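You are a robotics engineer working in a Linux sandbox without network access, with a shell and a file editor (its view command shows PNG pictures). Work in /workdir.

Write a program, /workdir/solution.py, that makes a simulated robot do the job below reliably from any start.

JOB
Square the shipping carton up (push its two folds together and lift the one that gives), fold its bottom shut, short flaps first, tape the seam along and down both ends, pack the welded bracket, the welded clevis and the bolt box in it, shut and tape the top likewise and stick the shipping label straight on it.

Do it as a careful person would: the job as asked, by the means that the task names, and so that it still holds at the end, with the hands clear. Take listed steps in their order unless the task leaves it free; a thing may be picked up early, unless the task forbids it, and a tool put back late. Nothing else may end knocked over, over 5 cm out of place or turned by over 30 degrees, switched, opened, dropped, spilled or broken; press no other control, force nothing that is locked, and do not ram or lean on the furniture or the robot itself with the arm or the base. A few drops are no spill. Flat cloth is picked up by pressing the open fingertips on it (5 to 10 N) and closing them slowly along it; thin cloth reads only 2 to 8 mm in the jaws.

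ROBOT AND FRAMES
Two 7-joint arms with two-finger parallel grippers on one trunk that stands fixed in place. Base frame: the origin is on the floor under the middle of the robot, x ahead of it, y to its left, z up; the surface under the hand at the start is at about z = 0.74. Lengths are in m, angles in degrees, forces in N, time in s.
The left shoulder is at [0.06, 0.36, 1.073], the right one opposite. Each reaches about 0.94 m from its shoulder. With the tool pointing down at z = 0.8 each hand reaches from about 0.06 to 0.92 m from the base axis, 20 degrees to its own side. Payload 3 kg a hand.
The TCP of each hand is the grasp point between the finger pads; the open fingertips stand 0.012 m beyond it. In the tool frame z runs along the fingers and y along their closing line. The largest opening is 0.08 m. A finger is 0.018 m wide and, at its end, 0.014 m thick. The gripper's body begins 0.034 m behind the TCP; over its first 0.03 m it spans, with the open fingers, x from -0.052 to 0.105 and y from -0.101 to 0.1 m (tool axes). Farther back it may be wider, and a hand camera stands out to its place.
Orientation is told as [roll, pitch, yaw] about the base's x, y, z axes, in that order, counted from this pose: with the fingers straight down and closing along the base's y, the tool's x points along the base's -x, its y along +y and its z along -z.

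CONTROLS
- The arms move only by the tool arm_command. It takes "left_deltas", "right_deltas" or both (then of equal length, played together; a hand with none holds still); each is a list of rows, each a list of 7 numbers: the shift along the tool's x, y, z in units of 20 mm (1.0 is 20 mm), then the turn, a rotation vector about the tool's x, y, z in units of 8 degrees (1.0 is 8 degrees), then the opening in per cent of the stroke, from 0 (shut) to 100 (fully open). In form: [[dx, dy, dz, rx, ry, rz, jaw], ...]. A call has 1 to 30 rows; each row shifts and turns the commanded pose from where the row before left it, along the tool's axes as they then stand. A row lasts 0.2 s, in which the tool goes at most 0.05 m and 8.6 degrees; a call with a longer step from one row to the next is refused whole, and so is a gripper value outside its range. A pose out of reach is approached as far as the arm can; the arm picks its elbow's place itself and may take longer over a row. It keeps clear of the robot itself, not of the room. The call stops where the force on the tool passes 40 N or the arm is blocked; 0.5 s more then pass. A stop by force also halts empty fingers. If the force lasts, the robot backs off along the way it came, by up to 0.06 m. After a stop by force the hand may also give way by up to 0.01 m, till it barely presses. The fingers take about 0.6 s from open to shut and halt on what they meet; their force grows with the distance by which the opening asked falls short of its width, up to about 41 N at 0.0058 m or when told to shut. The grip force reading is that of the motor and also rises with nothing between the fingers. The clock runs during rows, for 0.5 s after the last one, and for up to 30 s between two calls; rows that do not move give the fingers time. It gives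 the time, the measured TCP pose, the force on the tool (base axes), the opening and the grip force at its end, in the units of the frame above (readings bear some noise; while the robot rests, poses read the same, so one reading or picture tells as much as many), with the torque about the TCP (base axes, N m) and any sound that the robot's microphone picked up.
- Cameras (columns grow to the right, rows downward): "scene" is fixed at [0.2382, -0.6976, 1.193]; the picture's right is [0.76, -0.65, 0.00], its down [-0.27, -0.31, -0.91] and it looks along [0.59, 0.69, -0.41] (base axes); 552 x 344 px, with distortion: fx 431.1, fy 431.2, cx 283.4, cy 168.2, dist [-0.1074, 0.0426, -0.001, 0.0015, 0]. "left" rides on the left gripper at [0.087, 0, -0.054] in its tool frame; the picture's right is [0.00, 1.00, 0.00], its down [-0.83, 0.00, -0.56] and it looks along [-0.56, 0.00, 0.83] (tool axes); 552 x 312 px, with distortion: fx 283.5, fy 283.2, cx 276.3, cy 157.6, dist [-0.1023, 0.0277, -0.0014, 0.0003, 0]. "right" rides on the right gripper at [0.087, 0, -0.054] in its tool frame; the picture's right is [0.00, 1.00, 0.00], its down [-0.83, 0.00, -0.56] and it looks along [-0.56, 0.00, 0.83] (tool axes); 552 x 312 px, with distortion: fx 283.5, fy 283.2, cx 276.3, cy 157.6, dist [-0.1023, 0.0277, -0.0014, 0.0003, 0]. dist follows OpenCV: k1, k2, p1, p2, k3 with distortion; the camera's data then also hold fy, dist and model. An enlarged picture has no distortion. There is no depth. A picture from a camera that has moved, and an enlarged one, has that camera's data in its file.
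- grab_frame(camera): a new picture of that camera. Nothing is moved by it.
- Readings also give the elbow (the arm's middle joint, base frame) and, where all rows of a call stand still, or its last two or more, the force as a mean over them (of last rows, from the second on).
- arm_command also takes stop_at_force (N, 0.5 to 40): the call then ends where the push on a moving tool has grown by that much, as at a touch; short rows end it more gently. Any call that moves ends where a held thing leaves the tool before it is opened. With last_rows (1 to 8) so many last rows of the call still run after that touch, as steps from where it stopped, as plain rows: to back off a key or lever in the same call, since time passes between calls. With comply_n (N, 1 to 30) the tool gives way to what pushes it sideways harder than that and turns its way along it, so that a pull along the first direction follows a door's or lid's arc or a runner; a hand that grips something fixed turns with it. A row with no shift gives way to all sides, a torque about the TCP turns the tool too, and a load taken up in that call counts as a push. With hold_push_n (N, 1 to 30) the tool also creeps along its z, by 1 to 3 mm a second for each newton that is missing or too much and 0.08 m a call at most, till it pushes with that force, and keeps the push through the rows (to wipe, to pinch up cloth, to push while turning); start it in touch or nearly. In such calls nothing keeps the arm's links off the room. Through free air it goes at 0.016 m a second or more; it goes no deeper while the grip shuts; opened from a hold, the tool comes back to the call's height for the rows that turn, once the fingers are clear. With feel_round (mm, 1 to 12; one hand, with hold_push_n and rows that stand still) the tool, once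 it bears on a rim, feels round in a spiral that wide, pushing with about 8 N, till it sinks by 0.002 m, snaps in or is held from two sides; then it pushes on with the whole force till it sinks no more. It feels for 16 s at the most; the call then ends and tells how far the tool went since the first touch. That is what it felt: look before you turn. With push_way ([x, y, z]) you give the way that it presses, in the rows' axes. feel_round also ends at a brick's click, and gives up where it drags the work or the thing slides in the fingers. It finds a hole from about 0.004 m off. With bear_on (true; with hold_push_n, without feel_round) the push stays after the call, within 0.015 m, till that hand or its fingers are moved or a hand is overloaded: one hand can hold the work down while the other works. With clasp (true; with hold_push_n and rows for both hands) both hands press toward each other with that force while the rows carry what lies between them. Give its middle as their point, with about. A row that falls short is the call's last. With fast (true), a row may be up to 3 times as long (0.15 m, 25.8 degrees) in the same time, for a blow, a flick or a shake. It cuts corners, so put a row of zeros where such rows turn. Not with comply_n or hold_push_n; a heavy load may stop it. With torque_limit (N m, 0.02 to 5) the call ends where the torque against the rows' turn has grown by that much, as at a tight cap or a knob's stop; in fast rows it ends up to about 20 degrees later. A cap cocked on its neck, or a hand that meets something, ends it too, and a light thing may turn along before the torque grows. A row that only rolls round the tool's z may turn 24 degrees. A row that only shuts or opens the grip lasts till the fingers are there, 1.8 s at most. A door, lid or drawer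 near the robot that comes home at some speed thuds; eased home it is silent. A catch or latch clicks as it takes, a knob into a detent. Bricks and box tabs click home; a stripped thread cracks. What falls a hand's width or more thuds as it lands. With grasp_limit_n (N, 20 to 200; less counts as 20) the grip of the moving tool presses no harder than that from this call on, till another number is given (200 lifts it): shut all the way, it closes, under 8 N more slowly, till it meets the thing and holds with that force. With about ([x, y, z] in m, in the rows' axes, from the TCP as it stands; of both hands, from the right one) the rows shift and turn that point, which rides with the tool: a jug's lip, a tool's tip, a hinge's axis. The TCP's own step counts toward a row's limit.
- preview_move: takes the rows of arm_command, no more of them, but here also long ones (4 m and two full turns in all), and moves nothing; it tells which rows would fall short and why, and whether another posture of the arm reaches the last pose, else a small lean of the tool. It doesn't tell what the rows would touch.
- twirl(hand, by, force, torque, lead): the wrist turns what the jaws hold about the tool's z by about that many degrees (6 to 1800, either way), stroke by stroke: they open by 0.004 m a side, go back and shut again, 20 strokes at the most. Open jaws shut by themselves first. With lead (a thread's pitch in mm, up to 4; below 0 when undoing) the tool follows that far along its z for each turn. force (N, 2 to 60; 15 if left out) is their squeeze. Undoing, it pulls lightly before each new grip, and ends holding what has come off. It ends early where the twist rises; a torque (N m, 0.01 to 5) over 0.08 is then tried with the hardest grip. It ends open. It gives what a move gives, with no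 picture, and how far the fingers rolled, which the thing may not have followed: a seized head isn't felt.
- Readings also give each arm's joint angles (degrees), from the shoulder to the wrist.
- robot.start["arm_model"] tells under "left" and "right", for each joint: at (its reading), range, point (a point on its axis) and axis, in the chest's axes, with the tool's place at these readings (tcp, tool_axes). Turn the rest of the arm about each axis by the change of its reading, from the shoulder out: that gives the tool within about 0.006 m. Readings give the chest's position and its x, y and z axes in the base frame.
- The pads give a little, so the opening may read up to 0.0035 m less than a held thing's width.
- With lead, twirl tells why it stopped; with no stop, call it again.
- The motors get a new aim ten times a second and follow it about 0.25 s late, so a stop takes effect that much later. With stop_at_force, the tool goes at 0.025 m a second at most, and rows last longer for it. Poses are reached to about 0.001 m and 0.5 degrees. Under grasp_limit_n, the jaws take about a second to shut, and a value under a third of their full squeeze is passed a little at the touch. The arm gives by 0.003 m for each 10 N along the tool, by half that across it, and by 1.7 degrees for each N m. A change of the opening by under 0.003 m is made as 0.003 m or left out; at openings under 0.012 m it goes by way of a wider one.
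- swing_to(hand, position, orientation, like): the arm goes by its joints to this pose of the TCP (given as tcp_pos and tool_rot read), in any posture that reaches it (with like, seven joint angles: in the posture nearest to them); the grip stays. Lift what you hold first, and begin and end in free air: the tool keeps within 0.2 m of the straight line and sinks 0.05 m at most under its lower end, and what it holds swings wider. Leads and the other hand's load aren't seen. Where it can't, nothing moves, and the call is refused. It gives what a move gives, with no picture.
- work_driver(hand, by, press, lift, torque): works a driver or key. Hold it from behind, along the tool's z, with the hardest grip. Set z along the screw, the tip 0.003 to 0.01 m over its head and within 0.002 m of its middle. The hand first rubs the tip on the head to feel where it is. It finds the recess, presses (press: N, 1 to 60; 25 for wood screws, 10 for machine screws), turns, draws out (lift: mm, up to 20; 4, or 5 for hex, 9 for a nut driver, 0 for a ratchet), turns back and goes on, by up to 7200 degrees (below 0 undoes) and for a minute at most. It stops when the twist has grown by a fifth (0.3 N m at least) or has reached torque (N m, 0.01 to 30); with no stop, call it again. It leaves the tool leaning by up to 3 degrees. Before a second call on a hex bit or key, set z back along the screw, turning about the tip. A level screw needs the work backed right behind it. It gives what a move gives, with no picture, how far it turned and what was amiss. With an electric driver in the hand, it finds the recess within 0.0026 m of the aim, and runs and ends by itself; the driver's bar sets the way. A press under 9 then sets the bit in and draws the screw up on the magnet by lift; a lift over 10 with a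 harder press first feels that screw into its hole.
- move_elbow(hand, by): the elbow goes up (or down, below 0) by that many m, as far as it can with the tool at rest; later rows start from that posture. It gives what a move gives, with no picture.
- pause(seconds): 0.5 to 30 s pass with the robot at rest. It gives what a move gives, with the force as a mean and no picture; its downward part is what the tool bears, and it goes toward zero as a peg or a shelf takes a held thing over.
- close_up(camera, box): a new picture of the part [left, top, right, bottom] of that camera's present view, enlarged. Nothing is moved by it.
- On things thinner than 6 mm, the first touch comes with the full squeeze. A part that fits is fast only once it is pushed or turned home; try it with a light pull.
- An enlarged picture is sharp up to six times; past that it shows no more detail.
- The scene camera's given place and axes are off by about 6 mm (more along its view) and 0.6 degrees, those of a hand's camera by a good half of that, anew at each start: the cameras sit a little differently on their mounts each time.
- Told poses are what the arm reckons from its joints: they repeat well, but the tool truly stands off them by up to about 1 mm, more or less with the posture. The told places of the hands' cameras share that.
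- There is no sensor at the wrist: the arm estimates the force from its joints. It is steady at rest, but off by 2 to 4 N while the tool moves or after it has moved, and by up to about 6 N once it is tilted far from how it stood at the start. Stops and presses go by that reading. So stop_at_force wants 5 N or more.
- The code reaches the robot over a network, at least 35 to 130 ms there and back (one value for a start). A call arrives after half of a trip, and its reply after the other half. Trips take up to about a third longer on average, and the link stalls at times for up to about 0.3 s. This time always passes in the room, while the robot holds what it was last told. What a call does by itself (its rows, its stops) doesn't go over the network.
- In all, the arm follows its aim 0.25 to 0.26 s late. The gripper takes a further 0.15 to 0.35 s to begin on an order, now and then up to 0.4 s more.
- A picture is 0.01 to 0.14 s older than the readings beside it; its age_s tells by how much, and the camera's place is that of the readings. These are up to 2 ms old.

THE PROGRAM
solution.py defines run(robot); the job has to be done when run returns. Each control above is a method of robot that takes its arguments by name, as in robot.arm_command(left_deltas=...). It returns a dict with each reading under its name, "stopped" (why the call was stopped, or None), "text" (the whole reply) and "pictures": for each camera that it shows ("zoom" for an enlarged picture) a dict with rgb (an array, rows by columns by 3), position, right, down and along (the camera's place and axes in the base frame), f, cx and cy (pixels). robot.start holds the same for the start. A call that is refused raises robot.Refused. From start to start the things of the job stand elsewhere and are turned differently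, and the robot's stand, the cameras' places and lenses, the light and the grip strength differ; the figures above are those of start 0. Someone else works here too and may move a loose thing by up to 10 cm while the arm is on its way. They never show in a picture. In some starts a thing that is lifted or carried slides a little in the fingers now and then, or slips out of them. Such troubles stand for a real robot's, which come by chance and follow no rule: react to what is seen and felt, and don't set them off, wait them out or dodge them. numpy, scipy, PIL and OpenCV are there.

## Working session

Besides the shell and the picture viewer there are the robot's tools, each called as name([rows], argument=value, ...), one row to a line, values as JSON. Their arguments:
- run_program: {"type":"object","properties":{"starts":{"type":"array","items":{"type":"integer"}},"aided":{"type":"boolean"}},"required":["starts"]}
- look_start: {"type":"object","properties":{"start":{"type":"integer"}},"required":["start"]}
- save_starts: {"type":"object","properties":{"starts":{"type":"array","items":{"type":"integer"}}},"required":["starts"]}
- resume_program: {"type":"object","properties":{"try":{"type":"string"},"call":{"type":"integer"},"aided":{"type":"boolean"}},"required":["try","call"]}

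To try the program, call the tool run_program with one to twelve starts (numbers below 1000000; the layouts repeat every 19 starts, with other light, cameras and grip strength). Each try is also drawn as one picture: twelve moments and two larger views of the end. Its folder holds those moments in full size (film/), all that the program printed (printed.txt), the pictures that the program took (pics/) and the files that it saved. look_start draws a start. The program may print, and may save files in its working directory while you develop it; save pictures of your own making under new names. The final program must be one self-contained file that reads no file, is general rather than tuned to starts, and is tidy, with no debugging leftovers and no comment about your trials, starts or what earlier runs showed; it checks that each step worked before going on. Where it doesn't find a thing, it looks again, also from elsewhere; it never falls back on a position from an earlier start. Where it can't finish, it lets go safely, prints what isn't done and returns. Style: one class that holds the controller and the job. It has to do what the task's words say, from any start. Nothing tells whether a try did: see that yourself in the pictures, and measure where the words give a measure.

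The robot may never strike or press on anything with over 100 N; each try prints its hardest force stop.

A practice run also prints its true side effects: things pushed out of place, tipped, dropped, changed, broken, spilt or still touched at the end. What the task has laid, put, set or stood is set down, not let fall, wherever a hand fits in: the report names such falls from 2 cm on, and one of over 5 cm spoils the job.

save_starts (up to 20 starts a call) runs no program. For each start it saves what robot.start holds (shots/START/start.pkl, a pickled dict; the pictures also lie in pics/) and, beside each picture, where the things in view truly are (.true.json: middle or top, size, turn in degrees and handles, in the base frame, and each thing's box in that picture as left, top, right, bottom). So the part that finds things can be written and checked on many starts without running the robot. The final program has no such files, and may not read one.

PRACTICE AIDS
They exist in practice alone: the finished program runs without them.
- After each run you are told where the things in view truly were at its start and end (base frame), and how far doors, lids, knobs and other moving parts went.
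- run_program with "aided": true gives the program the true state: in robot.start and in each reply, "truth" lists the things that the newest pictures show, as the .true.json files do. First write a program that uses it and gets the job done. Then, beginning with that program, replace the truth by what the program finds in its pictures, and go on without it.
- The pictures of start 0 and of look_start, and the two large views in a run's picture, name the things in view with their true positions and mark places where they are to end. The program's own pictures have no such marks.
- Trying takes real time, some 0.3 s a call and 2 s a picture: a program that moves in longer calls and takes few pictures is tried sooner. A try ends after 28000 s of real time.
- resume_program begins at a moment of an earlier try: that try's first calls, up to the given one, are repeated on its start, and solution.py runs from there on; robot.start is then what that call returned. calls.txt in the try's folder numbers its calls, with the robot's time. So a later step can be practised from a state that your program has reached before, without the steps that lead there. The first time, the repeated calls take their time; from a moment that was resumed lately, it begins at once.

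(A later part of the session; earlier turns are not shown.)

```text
truly, at the start (base frame, m): shipping carton middle [0.73, -0.225, 0.742], turned -90.0 degrees; welded bracket middle [0.73, 0.077, 0.759], turned 176.0 degrees; shipping carton inside top [0.685, -0.225, 0.818], turned -90.0 degrees; welded clevis middle [0.765, 0.165, 0.759], turned 121.0 degrees; bolt box middle [0.585, 0.034, 0.756], turned 146.0 degrees; shipping label middle [0.82, -0.01, 0.815], turned -90.0 degrees; shipping carton back bottom flap middle [0.641, -0.375, 0.751], turned to 0.0 degrees (shut 90.0, open 0.0); shipping carton front bottom flap middle [0.641, -0.225, 0.742], turned to 0.0 degrees (shut 90.0, open 0.0); shipping carton left bottom flap middle [0.645, -0.19, 0.748], turned to 0.0 degrees (shut 90.0, open 0.0); shipping carton right bottom flap middle [0.645, -0.41, 0.744], turned to -0.0 degrees (shut 90.0, open 0.0); shipping carton back wall middle [0.73, -0.375, 0.751], turned to 178.0 degrees (shut 90.0, open 0.0); shipping carton left wall middle [0.73, -0.19, 0.748], turned to 2.0 degrees (shut 90.0, open 0.0); shipping carton right wall middle [0.73, -0.41, 0.744], turned to 2.0 degrees (shut 90.0, open 0.0); label feeder middle [0.846, -0.01, 0.777], turned -90.0 degrees
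truly, at the end (base frame, m): shipping carton middle [0.664, -0.349, 0.792], turned 172.0 degrees; shipping label middle [0.676, -0.273, 0.845], turned -99.0 degrees; shipping carton front top flap middle [0.67, -0.311, 0.843], turned to 90.2 degrees (shut 90.0, open 0.0); shipping carton right top flap middle [0.599, -0.26, 0.839], turned to 89.9 degrees (shut 90.0, open 0.0); shipping carton right wall middle [0.561, -0.256, 0.792], turned to 87.5 degrees (shut 90.0, open 0.0); shipping carton back top flap middle [0.674, -0.234, 0.843], turned to 90.2 degrees (shut 90.0, open 0.0); shipping carton left top flap middle [0.745, -0.285, 0.839], turned to 89.9 degrees (shut 90.0, open 0.0); shipping carton left wall middle [0.783, -0.289, 0.792], turned to 87.5 degrees (shut 90.0, open 0.0); shipping carton back wall middle [0.68, -0.196, 0.792], turned to 92.5 degrees (shut 90.0, open 0.0)
truly, parts that move: shipping carton back bottom flap turns from 90 (shut) to 0 (open) degrees: 0 at the start, -0.8 to 90.3 on the way, 90 at the end; shipping carton front bottom flap turns from 90 (shut) to 0 (open) degrees: 0 at the start, -0.9 to 90.3 on the way, 90 at the end; shipping carton left bottom flap turns from 90 (shut) to 0 (open) degrees: 0 at the start, 0 to 117.3 on the way, 89.7 at the end; shipping carton right bottom flap turns from 90 (shut) to 0 (open) degrees: -0 at the start, -0 to 117.4 on the way, 89.7 at the end; shipping carton back wall turns from 90 (shut) to 0 (open) degrees: 178 at the start, 45 to 178 on the way, 92.5 at the end; shipping carton left wall turns from 90 (shut) to 0 (open) degrees: 2 at the start, 2 to 135 on the way, 87.5 at the end; shipping carton right wall turns from 90 (shut) to 0 (open) degrees: 2 at the start, 2 to 135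 on the way, 87.5 at the end; shipping carton back top flap turns from 90 (shut) to 0 (open) degrees: 0 at the start, -142.3 to 90.3 on the way, 90.2 at the end

start 416: the program ran to its end; ended at 820 s after 387 calls; force stops 0; side effects: none; picture: runs/119_start416/film.png
truly, at the start (base frame, m): shipping carton middle [0.669, -0.227, 0.742], turned -54.0 degrees; welded bracket middle [0.828, 0.159, 0.759], turned 144.0 degrees; shipping carton inside top [0.633, -0.253, 0.818], turned -54.0 degrees; welded clevis middle [0.702, 0.04, 0.759], turned 2.0 degrees; bolt box middle [0.612, -0.038, 0.756], turned 111.0 degrees; shipping label middle [0.87, -0.042, 0.815], turned -87.0 degrees; shipping carton front bottom flap middle [0.597, -0.279, 0.742], turned to 0.0 degrees (shut 90.0, open 0.0); shipping carton back bottom flap middle [0.685, -0.401, 0.751], turned to 0.0 degrees (shut 90.0, open 0.0); shipping carton left bottom flap middle [0.58, -0.248, 0.748], turned to 0.0 degrees (shut 90.0, open 0.0); shipping carton right bottom flap middle [0.709, -0.427, 0.744], turned to -0.0 degrees (shut 90.0, open 0.0); shipping carton back wall middle [0.757, -0.349, 0.751], turned to 178.0 degrees (shut 90.0, open 0.0); shipping carton left wall middle [0.649, -0.199, 0.748], turned to 2.0 degrees (shut 90.0, open 0.0); shipping carton left top flap middle [0.717, -0.149, 0.748], turned to 0.0 degrees (shut 90.0, open 0.0); shipping carton front top flap middle [0.741, -0.175, 0.742], turned to 0.0 degrees (shut 90.0, open 0.0); shipping carton back top flap middle [0.829, -0.297, 0.751], turned to 0.0 degrees (shut 90.0, open 0.0); label feeder middle [0.896, -0.04, 0.777], turned -87.0 degrees
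truly, at the end (base frame, m): shipping carton middle [0.67, -0.349, 0.792], turned 171.0 degrees; shipping label middle [0.675, -0.274, 0.845], turned -99.0 degrees; shipping carton front top flap middle [0.675, -0.312, 0.843], turned to 90.2 degrees (shut 90.0, open 0.0); shipping carton right top flap middle [0.605, -0.26, 0.839], turned to 89.9 degrees (shut 90.0, open 0.0); shipping carton right wall middle [0.567, -0.256, 0.792], turned to 87.4 degrees (shut 90.0, open 0.0); shipping carton back top flap middle [0.681, -0.234, 0.843], turned to 90.2 degrees (shut 90.0, open 0.0); shipping carton left top flap middle [0.751, -0.286, 0.839], turned to 89.9 degrees (shut 90.0, open 0.0); red tape gun middle [0.744, -0.639, 0.769], turned 25.0 degrees
truly, parts that move: shipping carton front bottom flap turns from 90 (shut) to 0 (open) degrees: 0 at the start, -0.9 to 90.3 on the way, 90 at the end; shipping carton back bottom flap turns from 90 (shut) to 0 (open) degrees: 0 at the start, -0.8 to 90.3 on the way, 90 at the end; shipping carton left bottom flap turns from 90 (shut) to 0 (open) degrees: 0 at the start, 0 to 118 on the way, 89.7 at the end; shipping carton right bottom flap turns from 90 (shut) to 0 (open) degrees: -0 at the start, -0 to 117.2 on the way, 89.7 at the end; shipping carton back wall turns from 90 (shut) to 0 (open) degrees: 178 at the start, 45 to 178 on the way, 92.6 at the end; shipping carton left wall turns from 90 (shut) to 0 (open) degrees: 2 at the start, 2 to 135 on the way, 87.4 at the end; shipping carton left top flap turns from 90 (shut) to 0 (open) degrees: 0 at the start, 0 to 118.3 on the way, 89.9 at the end; shipping carton front top flap turns from 90 (shut) to 0 (open) degrees: 0 at the start, -142.2 to 90.3 on the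 way, 90.2 at the end

start 417: the program ran to its end; ended at 736 s after 333 calls; force stops 0; side effects: none; picture: runs/119_start417/film.png
truly, at the start (base frame, m): shipping carton middle [0.73, -0.275, 0.742], turned -90.0 degrees; welded bracket middle [0.638, -0.13, 0.759], turned -179.0 degrees; shipping carton inside top [0.686, -0.275, 0.818], turned -90.0 degrees; welded clevis middle [0.626, 0.086, 0.759], turned -176.0 degrees; bolt box middle [0.709, -0.048, 0.756], turned -74.0 degrees; shipping label middle [0.82, -0.06, 0.815], turned -90.0 degrees; shipping carton back bottom flap middle [0.641, -0.425, 0.751], turned to 0.0 degrees (shut 90.0, open 0.0); shipping carton right bottom flap middle [0.645, -0.46, 0.744], turned to -0.0 degrees (shut 90.0, open 0.0); shipping carton front bottom flap middle [0.641, -0.275, 0.742], turned to 0.0 degrees (shut 90.0, open 0.0); shipping carton left bottom flap middle [0.645, -0.24, 0.748], turned to 0.0 degrees (shut 90.0, open 0.0); shipping carton back wall middle [0.73, -0.425, 0.751], turned to 178.0 degrees (shut 90.0, open 0.0); shipping carton right wall middle [0.73, -0.46, 0.744], turned to 2.0 degrees (shut 90.0, open 0.0); shipping carton left wall middle [0.73, -0.24, 0.748], turned to 2.0 degrees (shut 90.0, open 0.0)
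truly, at the end (base frame, m): shipping carton middle [0.667, -0.342, 0.793], turned 173.0 degrees; welded bracket middle [0.723, -0.242, 0.766], turned 174.0 degrees; shipping carton inside top [0.676, -0.266, 0.748], turned 173.0 degrees; welded clevis middle [0.715, -0.304, 0.767], turned 173.0 degrees; bolt box middle [0.633, -0.261, 0.763], turned 172.0 degrees; shipping label middle [0.82, -0.06, 0.815], turned -90.0 degrees; shipping carton front top flap middle [0.663, -0.379, 0.855], turned to -72.9 degrees (shut 90.0, open 0.0); shipping carton right top flap middle [0.597, -0.255, 0.855], turned to 66.5 degrees (shut 90.0, open 0.0); shipping carton right wall middle [0.562, -0.253, 0.793], turned to 87.4 degrees (shut 90.0, open 0.0); shipping carton left top flap middle [0.749, -0.276, 0.855], turned to 66.4 degrees (shut 90.0, open 0.0); shipping carton right bottom flap middle [0.6, -0.256, 0.746], turned to 89.7 degrees (shut 90.0, open 0.0); shipping carton front bottom flap middle [0.672, -0.305, 0.742], turned to 89.9 degrees (shut 90.0, open 0.0); red tape gun middle [0.747, -0.655, 0.769], turned 9.0 degrees; shipping carton back top flap middle [0.683, -0.153, 0.854], turned to -74.0 degrees (shut 90.0, open 0.0)
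truly, parts that move: shipping carton back bottom flap turns from 90 (shut) to 0 (open) degrees: 0 at the start, -1.5 to 90.1 on the way, 89.9 at the end; shipping carton right bottom flap turns from 90 (shut) to 0 (open) degrees: -0 at the start, -0 to 117.7 on the way, 89.7 at the end; shipping carton front bottom flap turns from 90 (shut) to 0 (open) degrees: 0 at the start, -1.1 to 90 on the way, 89.9 at the end; shipping carton left bottom flap turns from 90 (shut) to 0 (open) degrees: 0 at the start, 0 to 119.6 on the way, 89.7 at the end; shipping carton back wall turns from 90 (shut) to 0 (open) degrees: 178 at the start, 45 to 178 on the way, 92.6 at the end; shipping carton right wall turns from 90 (shut) to 0 (open) degrees: 2 at the start, 2 to 135 on the way, 87.4 at the end; shipping carton left wall turns from 90 (shut) to 0 (open) degrees: 2 at the start, 2 to 135 on the way, 87.4 at the end; shipping carton back top flap turns from 90 (shut) to 0 (open) degrees: 0 at the start, -142.9 to 5.7 on the way, -74 at the end
Stopped, since it has no effect. Not done: fold the top shut, tape the top, stick the label on

start 418: the program ran to its end; ended at 890 s after 414 calls; force stops 0; side effects: none; picture: runs/119_start418/film.png
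truly, at the start (base frame, m): shipping carton middle [0.73, -0.075, 0.742], turned -90.0 degrees; welded bracket middle [0.712, 0.127, 0.759], turned -101.0 degrees; shipping carton inside top [0.685, -0.075, 0.818], turned -90.0 degrees; welded clevis middle [0.706, 0.284, 0.759], turned 32.0 degrees; bolt box middle [0.587, 0.106, 0.756], turned 147.0 degrees; shipping label middle [0.82, 0.14, 0.815], turned -90.0 degrees; shipping carton back bottom flap middle [0.641, -0.225, 0.751], turned to 0.0 degrees (shut 90.0, open 0.0); shipping carton right bottom flap middle [0.645, -0.26, 0.744], turned to -0.0 degrees (shut 90.0, open 0.0); shipping carton front bottom flap middle [0.641, -0.075, 0.742], turned to 0.0 degrees (shut 90.0, open 0.0); shipping carton back wall middle [0.73, -0.225, 0.751], turned to 178.0 degrees (shut 90.0, open 0.0); shipping carton left bottom flap middle [0.645, -0.04, 0.748], turned to 0.0 degrees (shut 90.0, open 0.0); shipping carton right wall middle [0.73, -0.26, 0.744], turned to 2.0 degrees (shut 90.0, open 0.0); shipping carton left wall middle [0.73, -0.04, 0.748], turned to 2.0 degrees (shut 90.0, open 0.0); shipping carton back top flap middle [0.819, -0.225, 0.751], turned to 0.0 degrees (shut 90.0, open 0.0); shipping carton right top flap middle [0.815, -0.26, 0.744], turned to -0.0 degrees (shut 90.0, open 0.0); label feeder middle [0.846, 0.14, 0.777], turned -90.0 degrees
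truly, at the end (base frame, m): shipping carton middle [0.666, -0.255, 0.792], turned 172.0 degrees; shipping label middle [0.676, -0.178, 0.845], turned -98.0 degrees; shipping carton front top flap middle [0.671, -0.218, 0.843], turned to 90.2 degrees (shut 90.0, open 0.0); red tape gun middle [0.753, -0.454, 0.769], turned 9.0 degrees; shipping carton right top flap middle [0.601, -0.167, 0.839], turned to 90.0 degrees (shut 90.0, open 0.0); shipping carton right wall middle [0.563, -0.163, 0.792], turned to 87.4 degrees (shut 90.0, open 0.0)
truly, parts that move: shipping carton back bottom flap turns from 90 (shut) to 0 (open) degrees: 0 at the start, -1.5 to 90.3 on the way, 90 at the end; shipping carton right bottom flap turns from 90 (shut) to 0 (open) degrees: -0 at the start, -0 to 119.2 on the way, 89.7 at the end; shipping carton front bottom flap turns from 90 (shut) to 0 (open) degrees: 0 at the start, -1.4 to 90.3 on the way, 90 at the end; shipping carton back wall turns from 90 (shut) to 0 (open) degrees: 178 at the start, 45 to 178 on the way, 92.6 at the end; shipping carton left bottom flap turns from 90 (shut) to 0 (open) degrees: 0 at the start, 0 to 116.5 on the way, 89.7 at the end; shipping carton right wall turns from 90 (shut) to 0 (open) degrees: 2 at the start, 2 to 135 on the way, 87.4 at the end; shipping carton left wall turns from 90 (shut) to 0 (open) degrees: 2 at the start, 2 to 135 on the way, 87.4 at the end; shipping carton back top flap turns from 90 (shut) to 0 (open) degrees: 0 at the start, -140.3 to 90.3 on the way, 90.3 at the end

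start 431: the program ran to its end; ended at 846 s after 402 calls; force stops 0; side effects: none; picture: runs/119_start431/film.png
truly, at the start (base frame, m): shipping carton middle [0.713, -0.2, 0.742], turned -62.0 degrees; welded bracket middle [0.622, 0.031, 0.759], turned -163.0 degrees; shipping carton inside top [0.674, -0.221, 0.818], turned -62.0 degrees; welded clevis middle [0.607, 0.265, 0.759], turned 123.0 degrees; bolt box middle [0.594, 0.161, 0.756], turned 81.0 degrees; shipping label middle [0.778, 0.054, 0.815], turned -60.0 degrees; shipping carton left bottom flap middle [0.621, -0.21, 0.748], turned to 0.0 degrees (shut 90.0, open 0.0); shipping carton front bottom flap middle [0.635, -0.242, 0.742], turned to 0.0 degrees (shut 90.0, open 0.0); label feeder middle [0.8, 0.067, 0.777], turned -60.0 degrees; shipping carton left wall middle [0.696, -0.169, 0.748], turned to 2.0 degrees (shut 90.0, open 0.0); shipping carton back bottom flap middle [0.705, -0.374, 0.751], turned to 0.0 degrees (shut 90.0, open 0.0); shipping carton left top flap middle [0.771, -0.129, 0.748], turned to 0.0 degrees (shut 90.0, open 0.0); shipping carton right bottom flap middle [0.726, -0.404, 0.744], turned to -0.0 degrees (shut 90.0, open 0.0); shipping carton back wall middle [0.784, -0.332, 0.751], turned to 178.0 degrees (shut 90.0, open 0.0); shipping carton front top flap middle [0.791, -0.158, 0.742], turned to 0.0 degrees (shut 90.0, open 0.0); shipping carton back top flap middle [0.862, -0.29, 0.751], turned to 0.0 degrees (shut 90.0, open 0.0)
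truly, at the end (base frame, m): shipping carton middle [0.665, -0.314, 0.792], turned 171.0 degrees; shipping label middle [0.674, -0.238, 0.845], turned -99.0 degrees; shipping carton front top flap middle [0.671, -0.276, 0.843], turned to 90.2 degrees (shut 90.0, open 0.0); shipping carton right top flap middle [0.601, -0.225, 0.839], turned to 89.9 degrees (shut 90.0, open 0.0); shipping carton right wall middle [0.563, -0.22, 0.792], turned to 87.4 degrees (shut 90.0, open 0.0); red tape gun middle [0.756, -0.528, 0.769], turned 6.0 degrees; shipping carton back top flap middle [0.676, -0.199, 0.843], turned to 90.2 degrees (shut 90.0, open 0.0)
truly, parts that move: shipping carton left bottom flap turns from 90 (shut) to 0 (open) degrees: 0 at the start, 0 to 118.2 on the way, 89.7 at the end; shipping carton front bottom flap turns from 90 (shut) to 0 (open) degrees: 0 at the start, -1.7 to 90.3 on the way, 90 at the end; shipping carton left wall turns from 90 (shut) to 0 (open) degrees: 2 at the start, 2 to 135 on the way, 87.4 at the end; shipping carton back bottom flap turns from 90 (shut) to 0 (open) degrees: 0 at the start, -1.2 to 90.3 on the way, 90 at the end; shipping carton left top flap turns from 90 (shut) to 0 (open) degrees: 0 at the start, 0 to 119.9 on the way, 89.9 at the end; shipping carton right bottom flap turns from 90 (shut) to 0 (open) degrees: -0 at the start, -0 to 117.8 on the way, 89.7 at the end; shipping carton back wall turns from 90 (shut) to 0 (open) degrees: 178 at the start, 45 to 178 on the way, 92.6 at the end; shipping carton front top flap turns from 90 (shut) to 0 (open) degrees: 0 at the start, -141.9 to 90.3 on the way, 90.2 at the end

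start 432: the program ran to its end; ended at 873 s after 398 calls; force stops 0; side effects: none; picture: runs/119_start432/film.png
truly, at the start (base frame, m): shipping carton middle [0.73, -0.175, 0.742], turned -90.0 degrees; welded bracket middle [0.719, 0.241, 0.759], turned 88.0 degrees; shipping carton inside top [0.685, -0.175, 0.818], turned -90.0 degrees; welded clevis middle [0.661, 0.15, 0.759], turned 22.0 degrees; bolt box middle [0.608, 0.006, 0.756], turned 144.0 degrees; shipping label middle [0.82, 0.04, 0.815], turned -90.0 degrees; shipping carton back bottom flap middle [0.641, -0.325, 0.751], turned to 0.0 degrees (shut 90.0, open 0.0); shipping carton right bottom flap middle [0.645, -0.36, 0.744], turned to -0.0 degrees (shut 90.0, open 0.0); shipping carton front bottom flap middle [0.641, -0.175, 0.742], turned to 0.0 degrees (shut 90.0, open 0.0); shipping carton left bottom flap middle [0.645, -0.14, 0.748], turned to 0.0 degrees (shut 90.0, open 0.0); shipping carton back wall middle [0.73, -0.325, 0.751], turned to 178.0 degrees (shut 90.0, open 0.0); shipping carton left wall middle [0.73, -0.14, 0.748], turned to 2.0 degrees (shut 90.0, open 0.0); shipping carton back top flap middle [0.819, -0.325, 0.751], turned to 0.0 degrees (shut 90.0, open 0.0); label feeder middle [0.846, 0.04, 0.777], turned -90.0 degrees; shipping carton front top flap middle [0.819, -0.175, 0.742], turned to 0.0 degrees (shut 90.0, open 0.0); shipping carton left top flap middle [0.815, -0.14, 0.748], turned to 0.0 degrees (shut 90.0, open 0.0)
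truly, at the end (base frame, m): shipping carton middle [0.664, -0.333, 0.792], turned 172.0 degrees; shipping label middle [0.676, -0.258, 0.845], turned -98.0 degrees; shipping carton front top flap middle [0.669, -0.295, 0.843], turned to 90.2 degrees (shut 90.0, open 0.0); shipping carton right top flap middle [0.598, -0.245, 0.839], turned to 89.9 degrees (shut 90.0, open 0.0); shipping carton right wall middle [0.56, -0.241, 0.792], turned to 87.4 degrees (shut 90.0, open 0.0); shipping carton back top flap middle [0.673, -0.218, 0.843], turned to 90.2 degrees (shut 90.0, open 0.0); red tape gun middle [0.753, -0.551, 0.769], turned 10.0 degrees
truly, parts that move: shipping carton back bottom flap turns from 90 (shut) to 0 (open) degrees: 0 at the start, -1.5 to 90.3 on the way, 90 at the end; shipping carton right bottom flap turns from 90 (shut) to 0 (open) degrees: -0 at the start, -0 to 119.9 on the way, 89.7 at the end; shipping carton front bottom flap turns from 90 (shut) to 0 (open) degrees: 0 at the start, -1.9 to 90.3 on the way, 90 at the end; shipping carton left bottom flap turns from 90 (shut) to 0 (open) degrees: 0 at the start, 0 to 116.3 on the way, 89.7 at the end; shipping carton back wall turns from 90 (shut) to 0 (open) degrees: 178 at the start, 45 to 178 on the way, 92.6 at the end; shipping carton left wall turns from 90 (shut) to 0 (open) degrees: 2 at the start, 2 to 135 on the way, 87.4 at the end; shipping carton back top flap turns from 90 (shut) to 0 (open) degrees: 0 at the start, -143.1 to 90.3 on the way, 90.2 at the end; shipping carton front top flap turns from 90 (shut) to 0 (open) degrees: 0 at the start, -142.7 to 90.3 on the way, 90.2 at the end

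start 434: the program ran to its end; ended at 843 s after 399 calls; force stops 0; side effects: none; picture: runs/119_start434/film.png
truly, at the start (base frame, m): shipping carton middle [0.73, -0.225, 0.742], turned -90.0 degrees; welded bracket middle [0.73, 0.077, 0.759], turned 176.0 degrees; shipping carton inside top [0.685, -0.225, 0.818], turned -90.0 degrees; welded clevis middle [0.765, 0.165, 0.759], turned 121.0 degrees; bolt box middle [0.585, 0.034, 0.756], turned 146.0 degrees; shipping label middle [0.82, -0.01, 0.815], turned -90.0 degrees; shipping carton front bottom flap middle [0.641, -0.225, 0.742], turned to 0.0 degrees (shut 90.0, open 0.0); shipping carton back bottom flap middle [0.641, -0.375, 0.751], turned to 0.0 degrees (shut 90.0, open 0.0); shipping carton left bottom flap middle [0.645, -0.19, 0.748], turned to 0.0 degrees (shut 90.0, open 0.0); shipping carton left wall middle [0.73, -0.19, 0.748], turned to 2.0 degrees (shut 90.0, open 0.0); shipping carton back wall middle [0.73, -0.375, 0.751], turned to 178.0 degrees (shut 90.0, open 0.0); label feeder middle [0.846, -0.01, 0.777], turned -90.0 degrees; shipping carton left top flap middle [0.815, -0.19, 0.748], turned to 0.0 degrees (shut 90.0, open 0.0); shipping carton front top flap middle [0.819, -0.225, 0.742], turned to 0.0 degrees (shut 90.0, open 0.0); shipping carton back top flap middle [0.819, -0.375, 0.751], turned to 0.0 degrees (shut 90.0, open 0.0)
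truly, at the end (base frame, m): shipping carton middle [0.666, -0.351, 0.792], turned 171.0 degrees; shipping label middle [0.672, -0.277, 0.845], turned -99.0 degrees; shipping carton front top flap middle [0.672, -0.313, 0.843], turned to 90.2 degrees (shut 90.0, open 0.0); shipping carton right top flap middle [0.602, -0.261, 0.839], turned to 89.9 degrees (shut 90.0, open 0.0); shipping carton right wall middle [0.564, -0.257, 0.792], turned to 87.4 degrees (shut 90.0, open 0.0); shipping carton back top flap middle [0.678, -0.236, 0.843], turned to 90.2 degrees (shut 90.0, open 0.0); shipping carton left top flap middle [0.747, -0.287, 0.839], turned to 89.9 degrees (shut 90.0, open 0.0); red tape gun middle [0.748, -0.603, 0.769], turned 9.0 degrees; shipping carton left wall middle [0.785, -0.292, 0.792], turned to 87.4 degrees (shut 90.0, open 0.0); shipping carton back wall middle [0.684, -0.198, 0.792], turned to 92.6 degrees (shut 90.0, open 0.0)
truly, parts that move: shipping carton front bottom flap turns from 90 (shut) to 0 (open) degrees: 0 at the start, -1.5 to 90.3 on the way, 90 at the end; shipping carton back bottom flap turns from 90 (shut) to 0 (open) degrees: 0 at the start, -1.5 to 90.3 on the way, 90 at the end; shipping carton left bottom flap turns from 90 (shut) to 0 (open) degrees: 0 at the start, 0 to 115.1 on the way, 89.7 at the end; shipping carton left wall turns from 90 (shut) to 0 (open) degrees: 2 at the start, 2 to 135 on the way, 87.4 at the end; shipping carton back wall turns from 90 (shut) to 0 (open) degrees: 178 at the start, 45 to 178 on the way, 92.6 at the end; shipping carton left top flap turns from 90 (shut) to 0 (open) degrees: 0 at the start, 0 to 118.7 on the way, 89.9 at the end; shipping carton front top flap turns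 from 90 (shut) to 0 (open) degrees: 0 at the start, -142.5 to 90.3 on the way, 90.2 at the end; shipping carton back top flap turns from 90 (shut) to 0 (open) degrees: 0 at the start, -142 to 90.3 on the way, 90.2 at the end

start 435: the program ran to its end; ended at 862 s after 425 calls; force stops 0; side effects: dp clevis was dropped, not set down; welded clevis was let fall 8 cm into its place; picture: runs/119_start435/film.png
truly, at the start (base frame, m): shipping carton middle [0.669, -0.227, 0.742], turned -54.0 degrees; welded bracket middle [0.828, 0.159, 0.759], turned 144.0 degrees; shipping carton inside top [0.633, -0.253, 0.818], turned -54.0 degrees; welded clevis middle [0.702, 0.04, 0.759], turned 2.0 degrees; bolt box middle [0.612, -0.038, 0.756], turned 111.0 degrees; shipping label middle [0.87, -0.042, 0.815], turned -87.0 degrees; shipping carton front bottom flap middle [0.597, -0.279, 0.742], turned to 0.0 degrees (shut 90.0, open 0.0); shipping carton left bottom flap middle [0.58, -0.248, 0.748], turned to 0.0 degrees (shut 90.0, open 0.0); shipping carton back bottom flap middle [0.685, -0.401, 0.751], turned to 0.0 degrees (shut 90.0, open 0.0); shipping carton right bottom flap middle [0.709, -0.427, 0.744], turned to -0.0 degrees (shut 90.0, open 0.0); shipping carton left wall middle [0.649, -0.199, 0.748], turned to 2.0 degrees (shut 90.0, open 0.0); shipping carton back wall middle [0.757, -0.349, 0.751], turned to 178.0 degrees (shut 90.0, open 0.0); shipping carton left top flap middle [0.717, -0.149, 0.748], turned to 0.0 degrees (shut 90.0, open 0.0); shipping carton front top flap middle [0.741, -0.175, 0.742], turned to 0.0 degrees (shut 90.0, open 0.0); shipping carton back top flap middle [0.829, -0.297, 0.751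], turned to 0.0 degrees (shut 90.0, open 0.0); red tape gun middle [0.738, -0.644, 0.769], turned 26.0 degrees
truly, at the end (base frame, m): shipping carton middle [0.666, -0.347, 0.792], turned 172.0 degrees; shipping label middle [0.672, -0.27, 0.845], turned -99.0 degrees; shipping carton front top flap middle [0.671, -0.31, 0.843], turned to 90.2 degrees (shut 90.0, open 0.0); shipping carton right top flap middle [0.601, -0.259, 0.839], turned to 89.9 degrees (shut 90.0, open 0.0); shipping carton right wall middle [0.563, -0.255, 0.792], turned to 87.4 degrees (shut 90.0, open 0.0); shipping carton back top flap middle [0.676, -0.232, 0.843], turned to 90.2 degrees (shut 90.0, open 0.0); shipping carton left top flap middle [0.746, -0.283, 0.839], turned to 89.9 degrees (shut 90.0, open 0.0); shipping carton front bottom flap middle [0.671, -0.31, 0.742], turned to 90.0 degrees (shut 90.0, open 0.0); red tape gun middle [0.741, -0.641, 0.769], turned 25.0 degrees
truly, parts that move: shipping carton front bottom flap turns from 90 (shut) to 0 (open) degrees: 0 at the start, -1.1 to 90.2 on the way, 90 at the end; shipping carton left bottom flap turns from 90 (shut) to 0 (open) degrees: 0 at the start, 0 to 115.9 on the way, 89.7 at the end; shipping carton back bottom flap turns from 90 (shut) to 0 (open) degrees: 0 at the start, -0.9 to 90.3 on the way, 90 at the end; shipping carton right bottom flap turns from 90 (shut) to 0 (open) degrees: -0 at the start, -0 to 118.2 on the way, 89.7 at the end; shipping carton left wall turns from 90 (shut) to 0 (open) degrees: 2 at the start, 2 to 135 on the way, 87.4 at the end; shipping carton back wall turns from 90 (shut) to 0 (open) degrees: 178 at the start, 45 to 178 on the way, 92.6 at the end; shipping carton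 left top flap turns from 90 (shut) to 0 (open) degrees: 0 at the start, 0 to 118.2 on the way, 89.9 at the end; shipping carton front top flap turns from 90 (shut) to 0 (open) degrees: 0 at the start, -142.9 to 90.3 on the way, 90.2 at the end

start 437: the program ran to its end; ended at 904 s after 434 calls; force stops 0; side effects: bolt box was let fall 2 cm into its place; picture: runs/119_start437/film.png
truly, at the start (base frame, m): shipping carton middle [0.73, -0.075, 0.742], turned -90.0 degrees; welded bracket middle [0.712, 0.127, 0.759], turned -101.0 degrees; shipping carton inside top [0.685, -0.075, 0.818], turned -90.0 degrees; welded clevis middle [0.706, 0.284, 0.759], turned 32.0 degrees; bolt box middle [0.587, 0.106, 0.756], turned 147.0 degrees; shipping label middle [0.82, 0.14, 0.815], turned -90.0 degrees; shipping carton back bottom flap middle [0.641, -0.225, 0.751], turned to 0.0 degrees (shut 90.0, open 0.0); shipping carton front bottom flap middle [0.641, -0.075, 0.742], turned to 0.0 degrees (shut 90.0, open 0.0); shipping carton right bottom flap middle [0.645, -0.26, 0.744], turned to -0.0 degrees (shut 90.0, open 0.0); shipping carton left bottom flap middle [0.645, -0.04, 0.748], turned to 0.0 degrees (shut 90.0, open 0.0); shipping carton back wall middle [0.73, -0.225, 0.751], turned to 178.0 degrees (shut 90.0, open 0.0); shipping carton right wall middle [0.73, -0.26, 0.744], turned to 2.0 degrees (shut 90.0, open 0.0); shipping carton left wall middle [0.73, -0.04, 0.748], turned to 2.0 degrees (shut 90.0, open 0.0); label feeder middle [0.846, 0.14, 0.777], turned -90.0 degrees; shipping carton back top flap middle [0.819, -0.225, 0.751], turned to 0.0 degrees (shut 90.0, open 0.0); shipping carton right top flap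 middle [0.815, -0.26, 0.744], turned to -0.0 degrees (shut 90.0, open 0.0)
truly, at the end (base frame, m): shipping carton middle [0.664, -0.258, 0.792], turned 172.0 degrees; shipping label middle [0.666, -0.183, 0.845], turned -97.0 degrees; shipping carton front top flap middle [0.669, -0.221, 0.843], turned to 90.2 degrees (shut 90.0, open 0.0); red tape gun middle [0.743, -0.452, 0.769], turned 10.0 degrees; shipping carton right top flap middle [0.598, -0.171, 0.839], turned to 89.9 degrees (shut 90.0, open 0.0); shipping carton right wall middle [0.56, -0.167, 0.792], turned to 87.5 degrees (shut 90.0, open 0.0)
truly, parts that move: shipping carton back bottom flap turns from 90 (shut) to 0 (open) degrees: 0 at the start, -1.5 to 90.3 on the way, 90 at the end; shipping carton front bottom flap turns from 90 (shut) to 0 (open) degrees: 0 at the start, -1.5 to 90.3 on the way, 90 at the end; shipping carton right bottom flap turns from 90 (shut) to 0 (open) degrees: -0 at the start, -0 to 118.9 on the way, 89.7 at the end; shipping carton left bottom flap turns from 90 (shut) to 0 (open) degrees: 0 at the start, 0 to 117.2 on the way, 89.7 at the end; shipping carton back wall turns from 90 (shut) to 0 (open) degrees: 178 at the start, 45 to 178 on the way, 92.5 at the end; shipping carton right wall turns from 90 (shut) to 0 (open) degrees: 2 at the start, 2 to 135 on the way, 87.5 at the end; shipping carton left wall turns from 90 (shut) to 0 (open) degrees: 2 at the start, 2 to 135 on the way, 87.5 at the end; shipping carton back top flap turns from 90 (shut) to 0 (open) degrees: 0 at the start, -142.3 to 90.3 on the way, 90.2 at the end
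```

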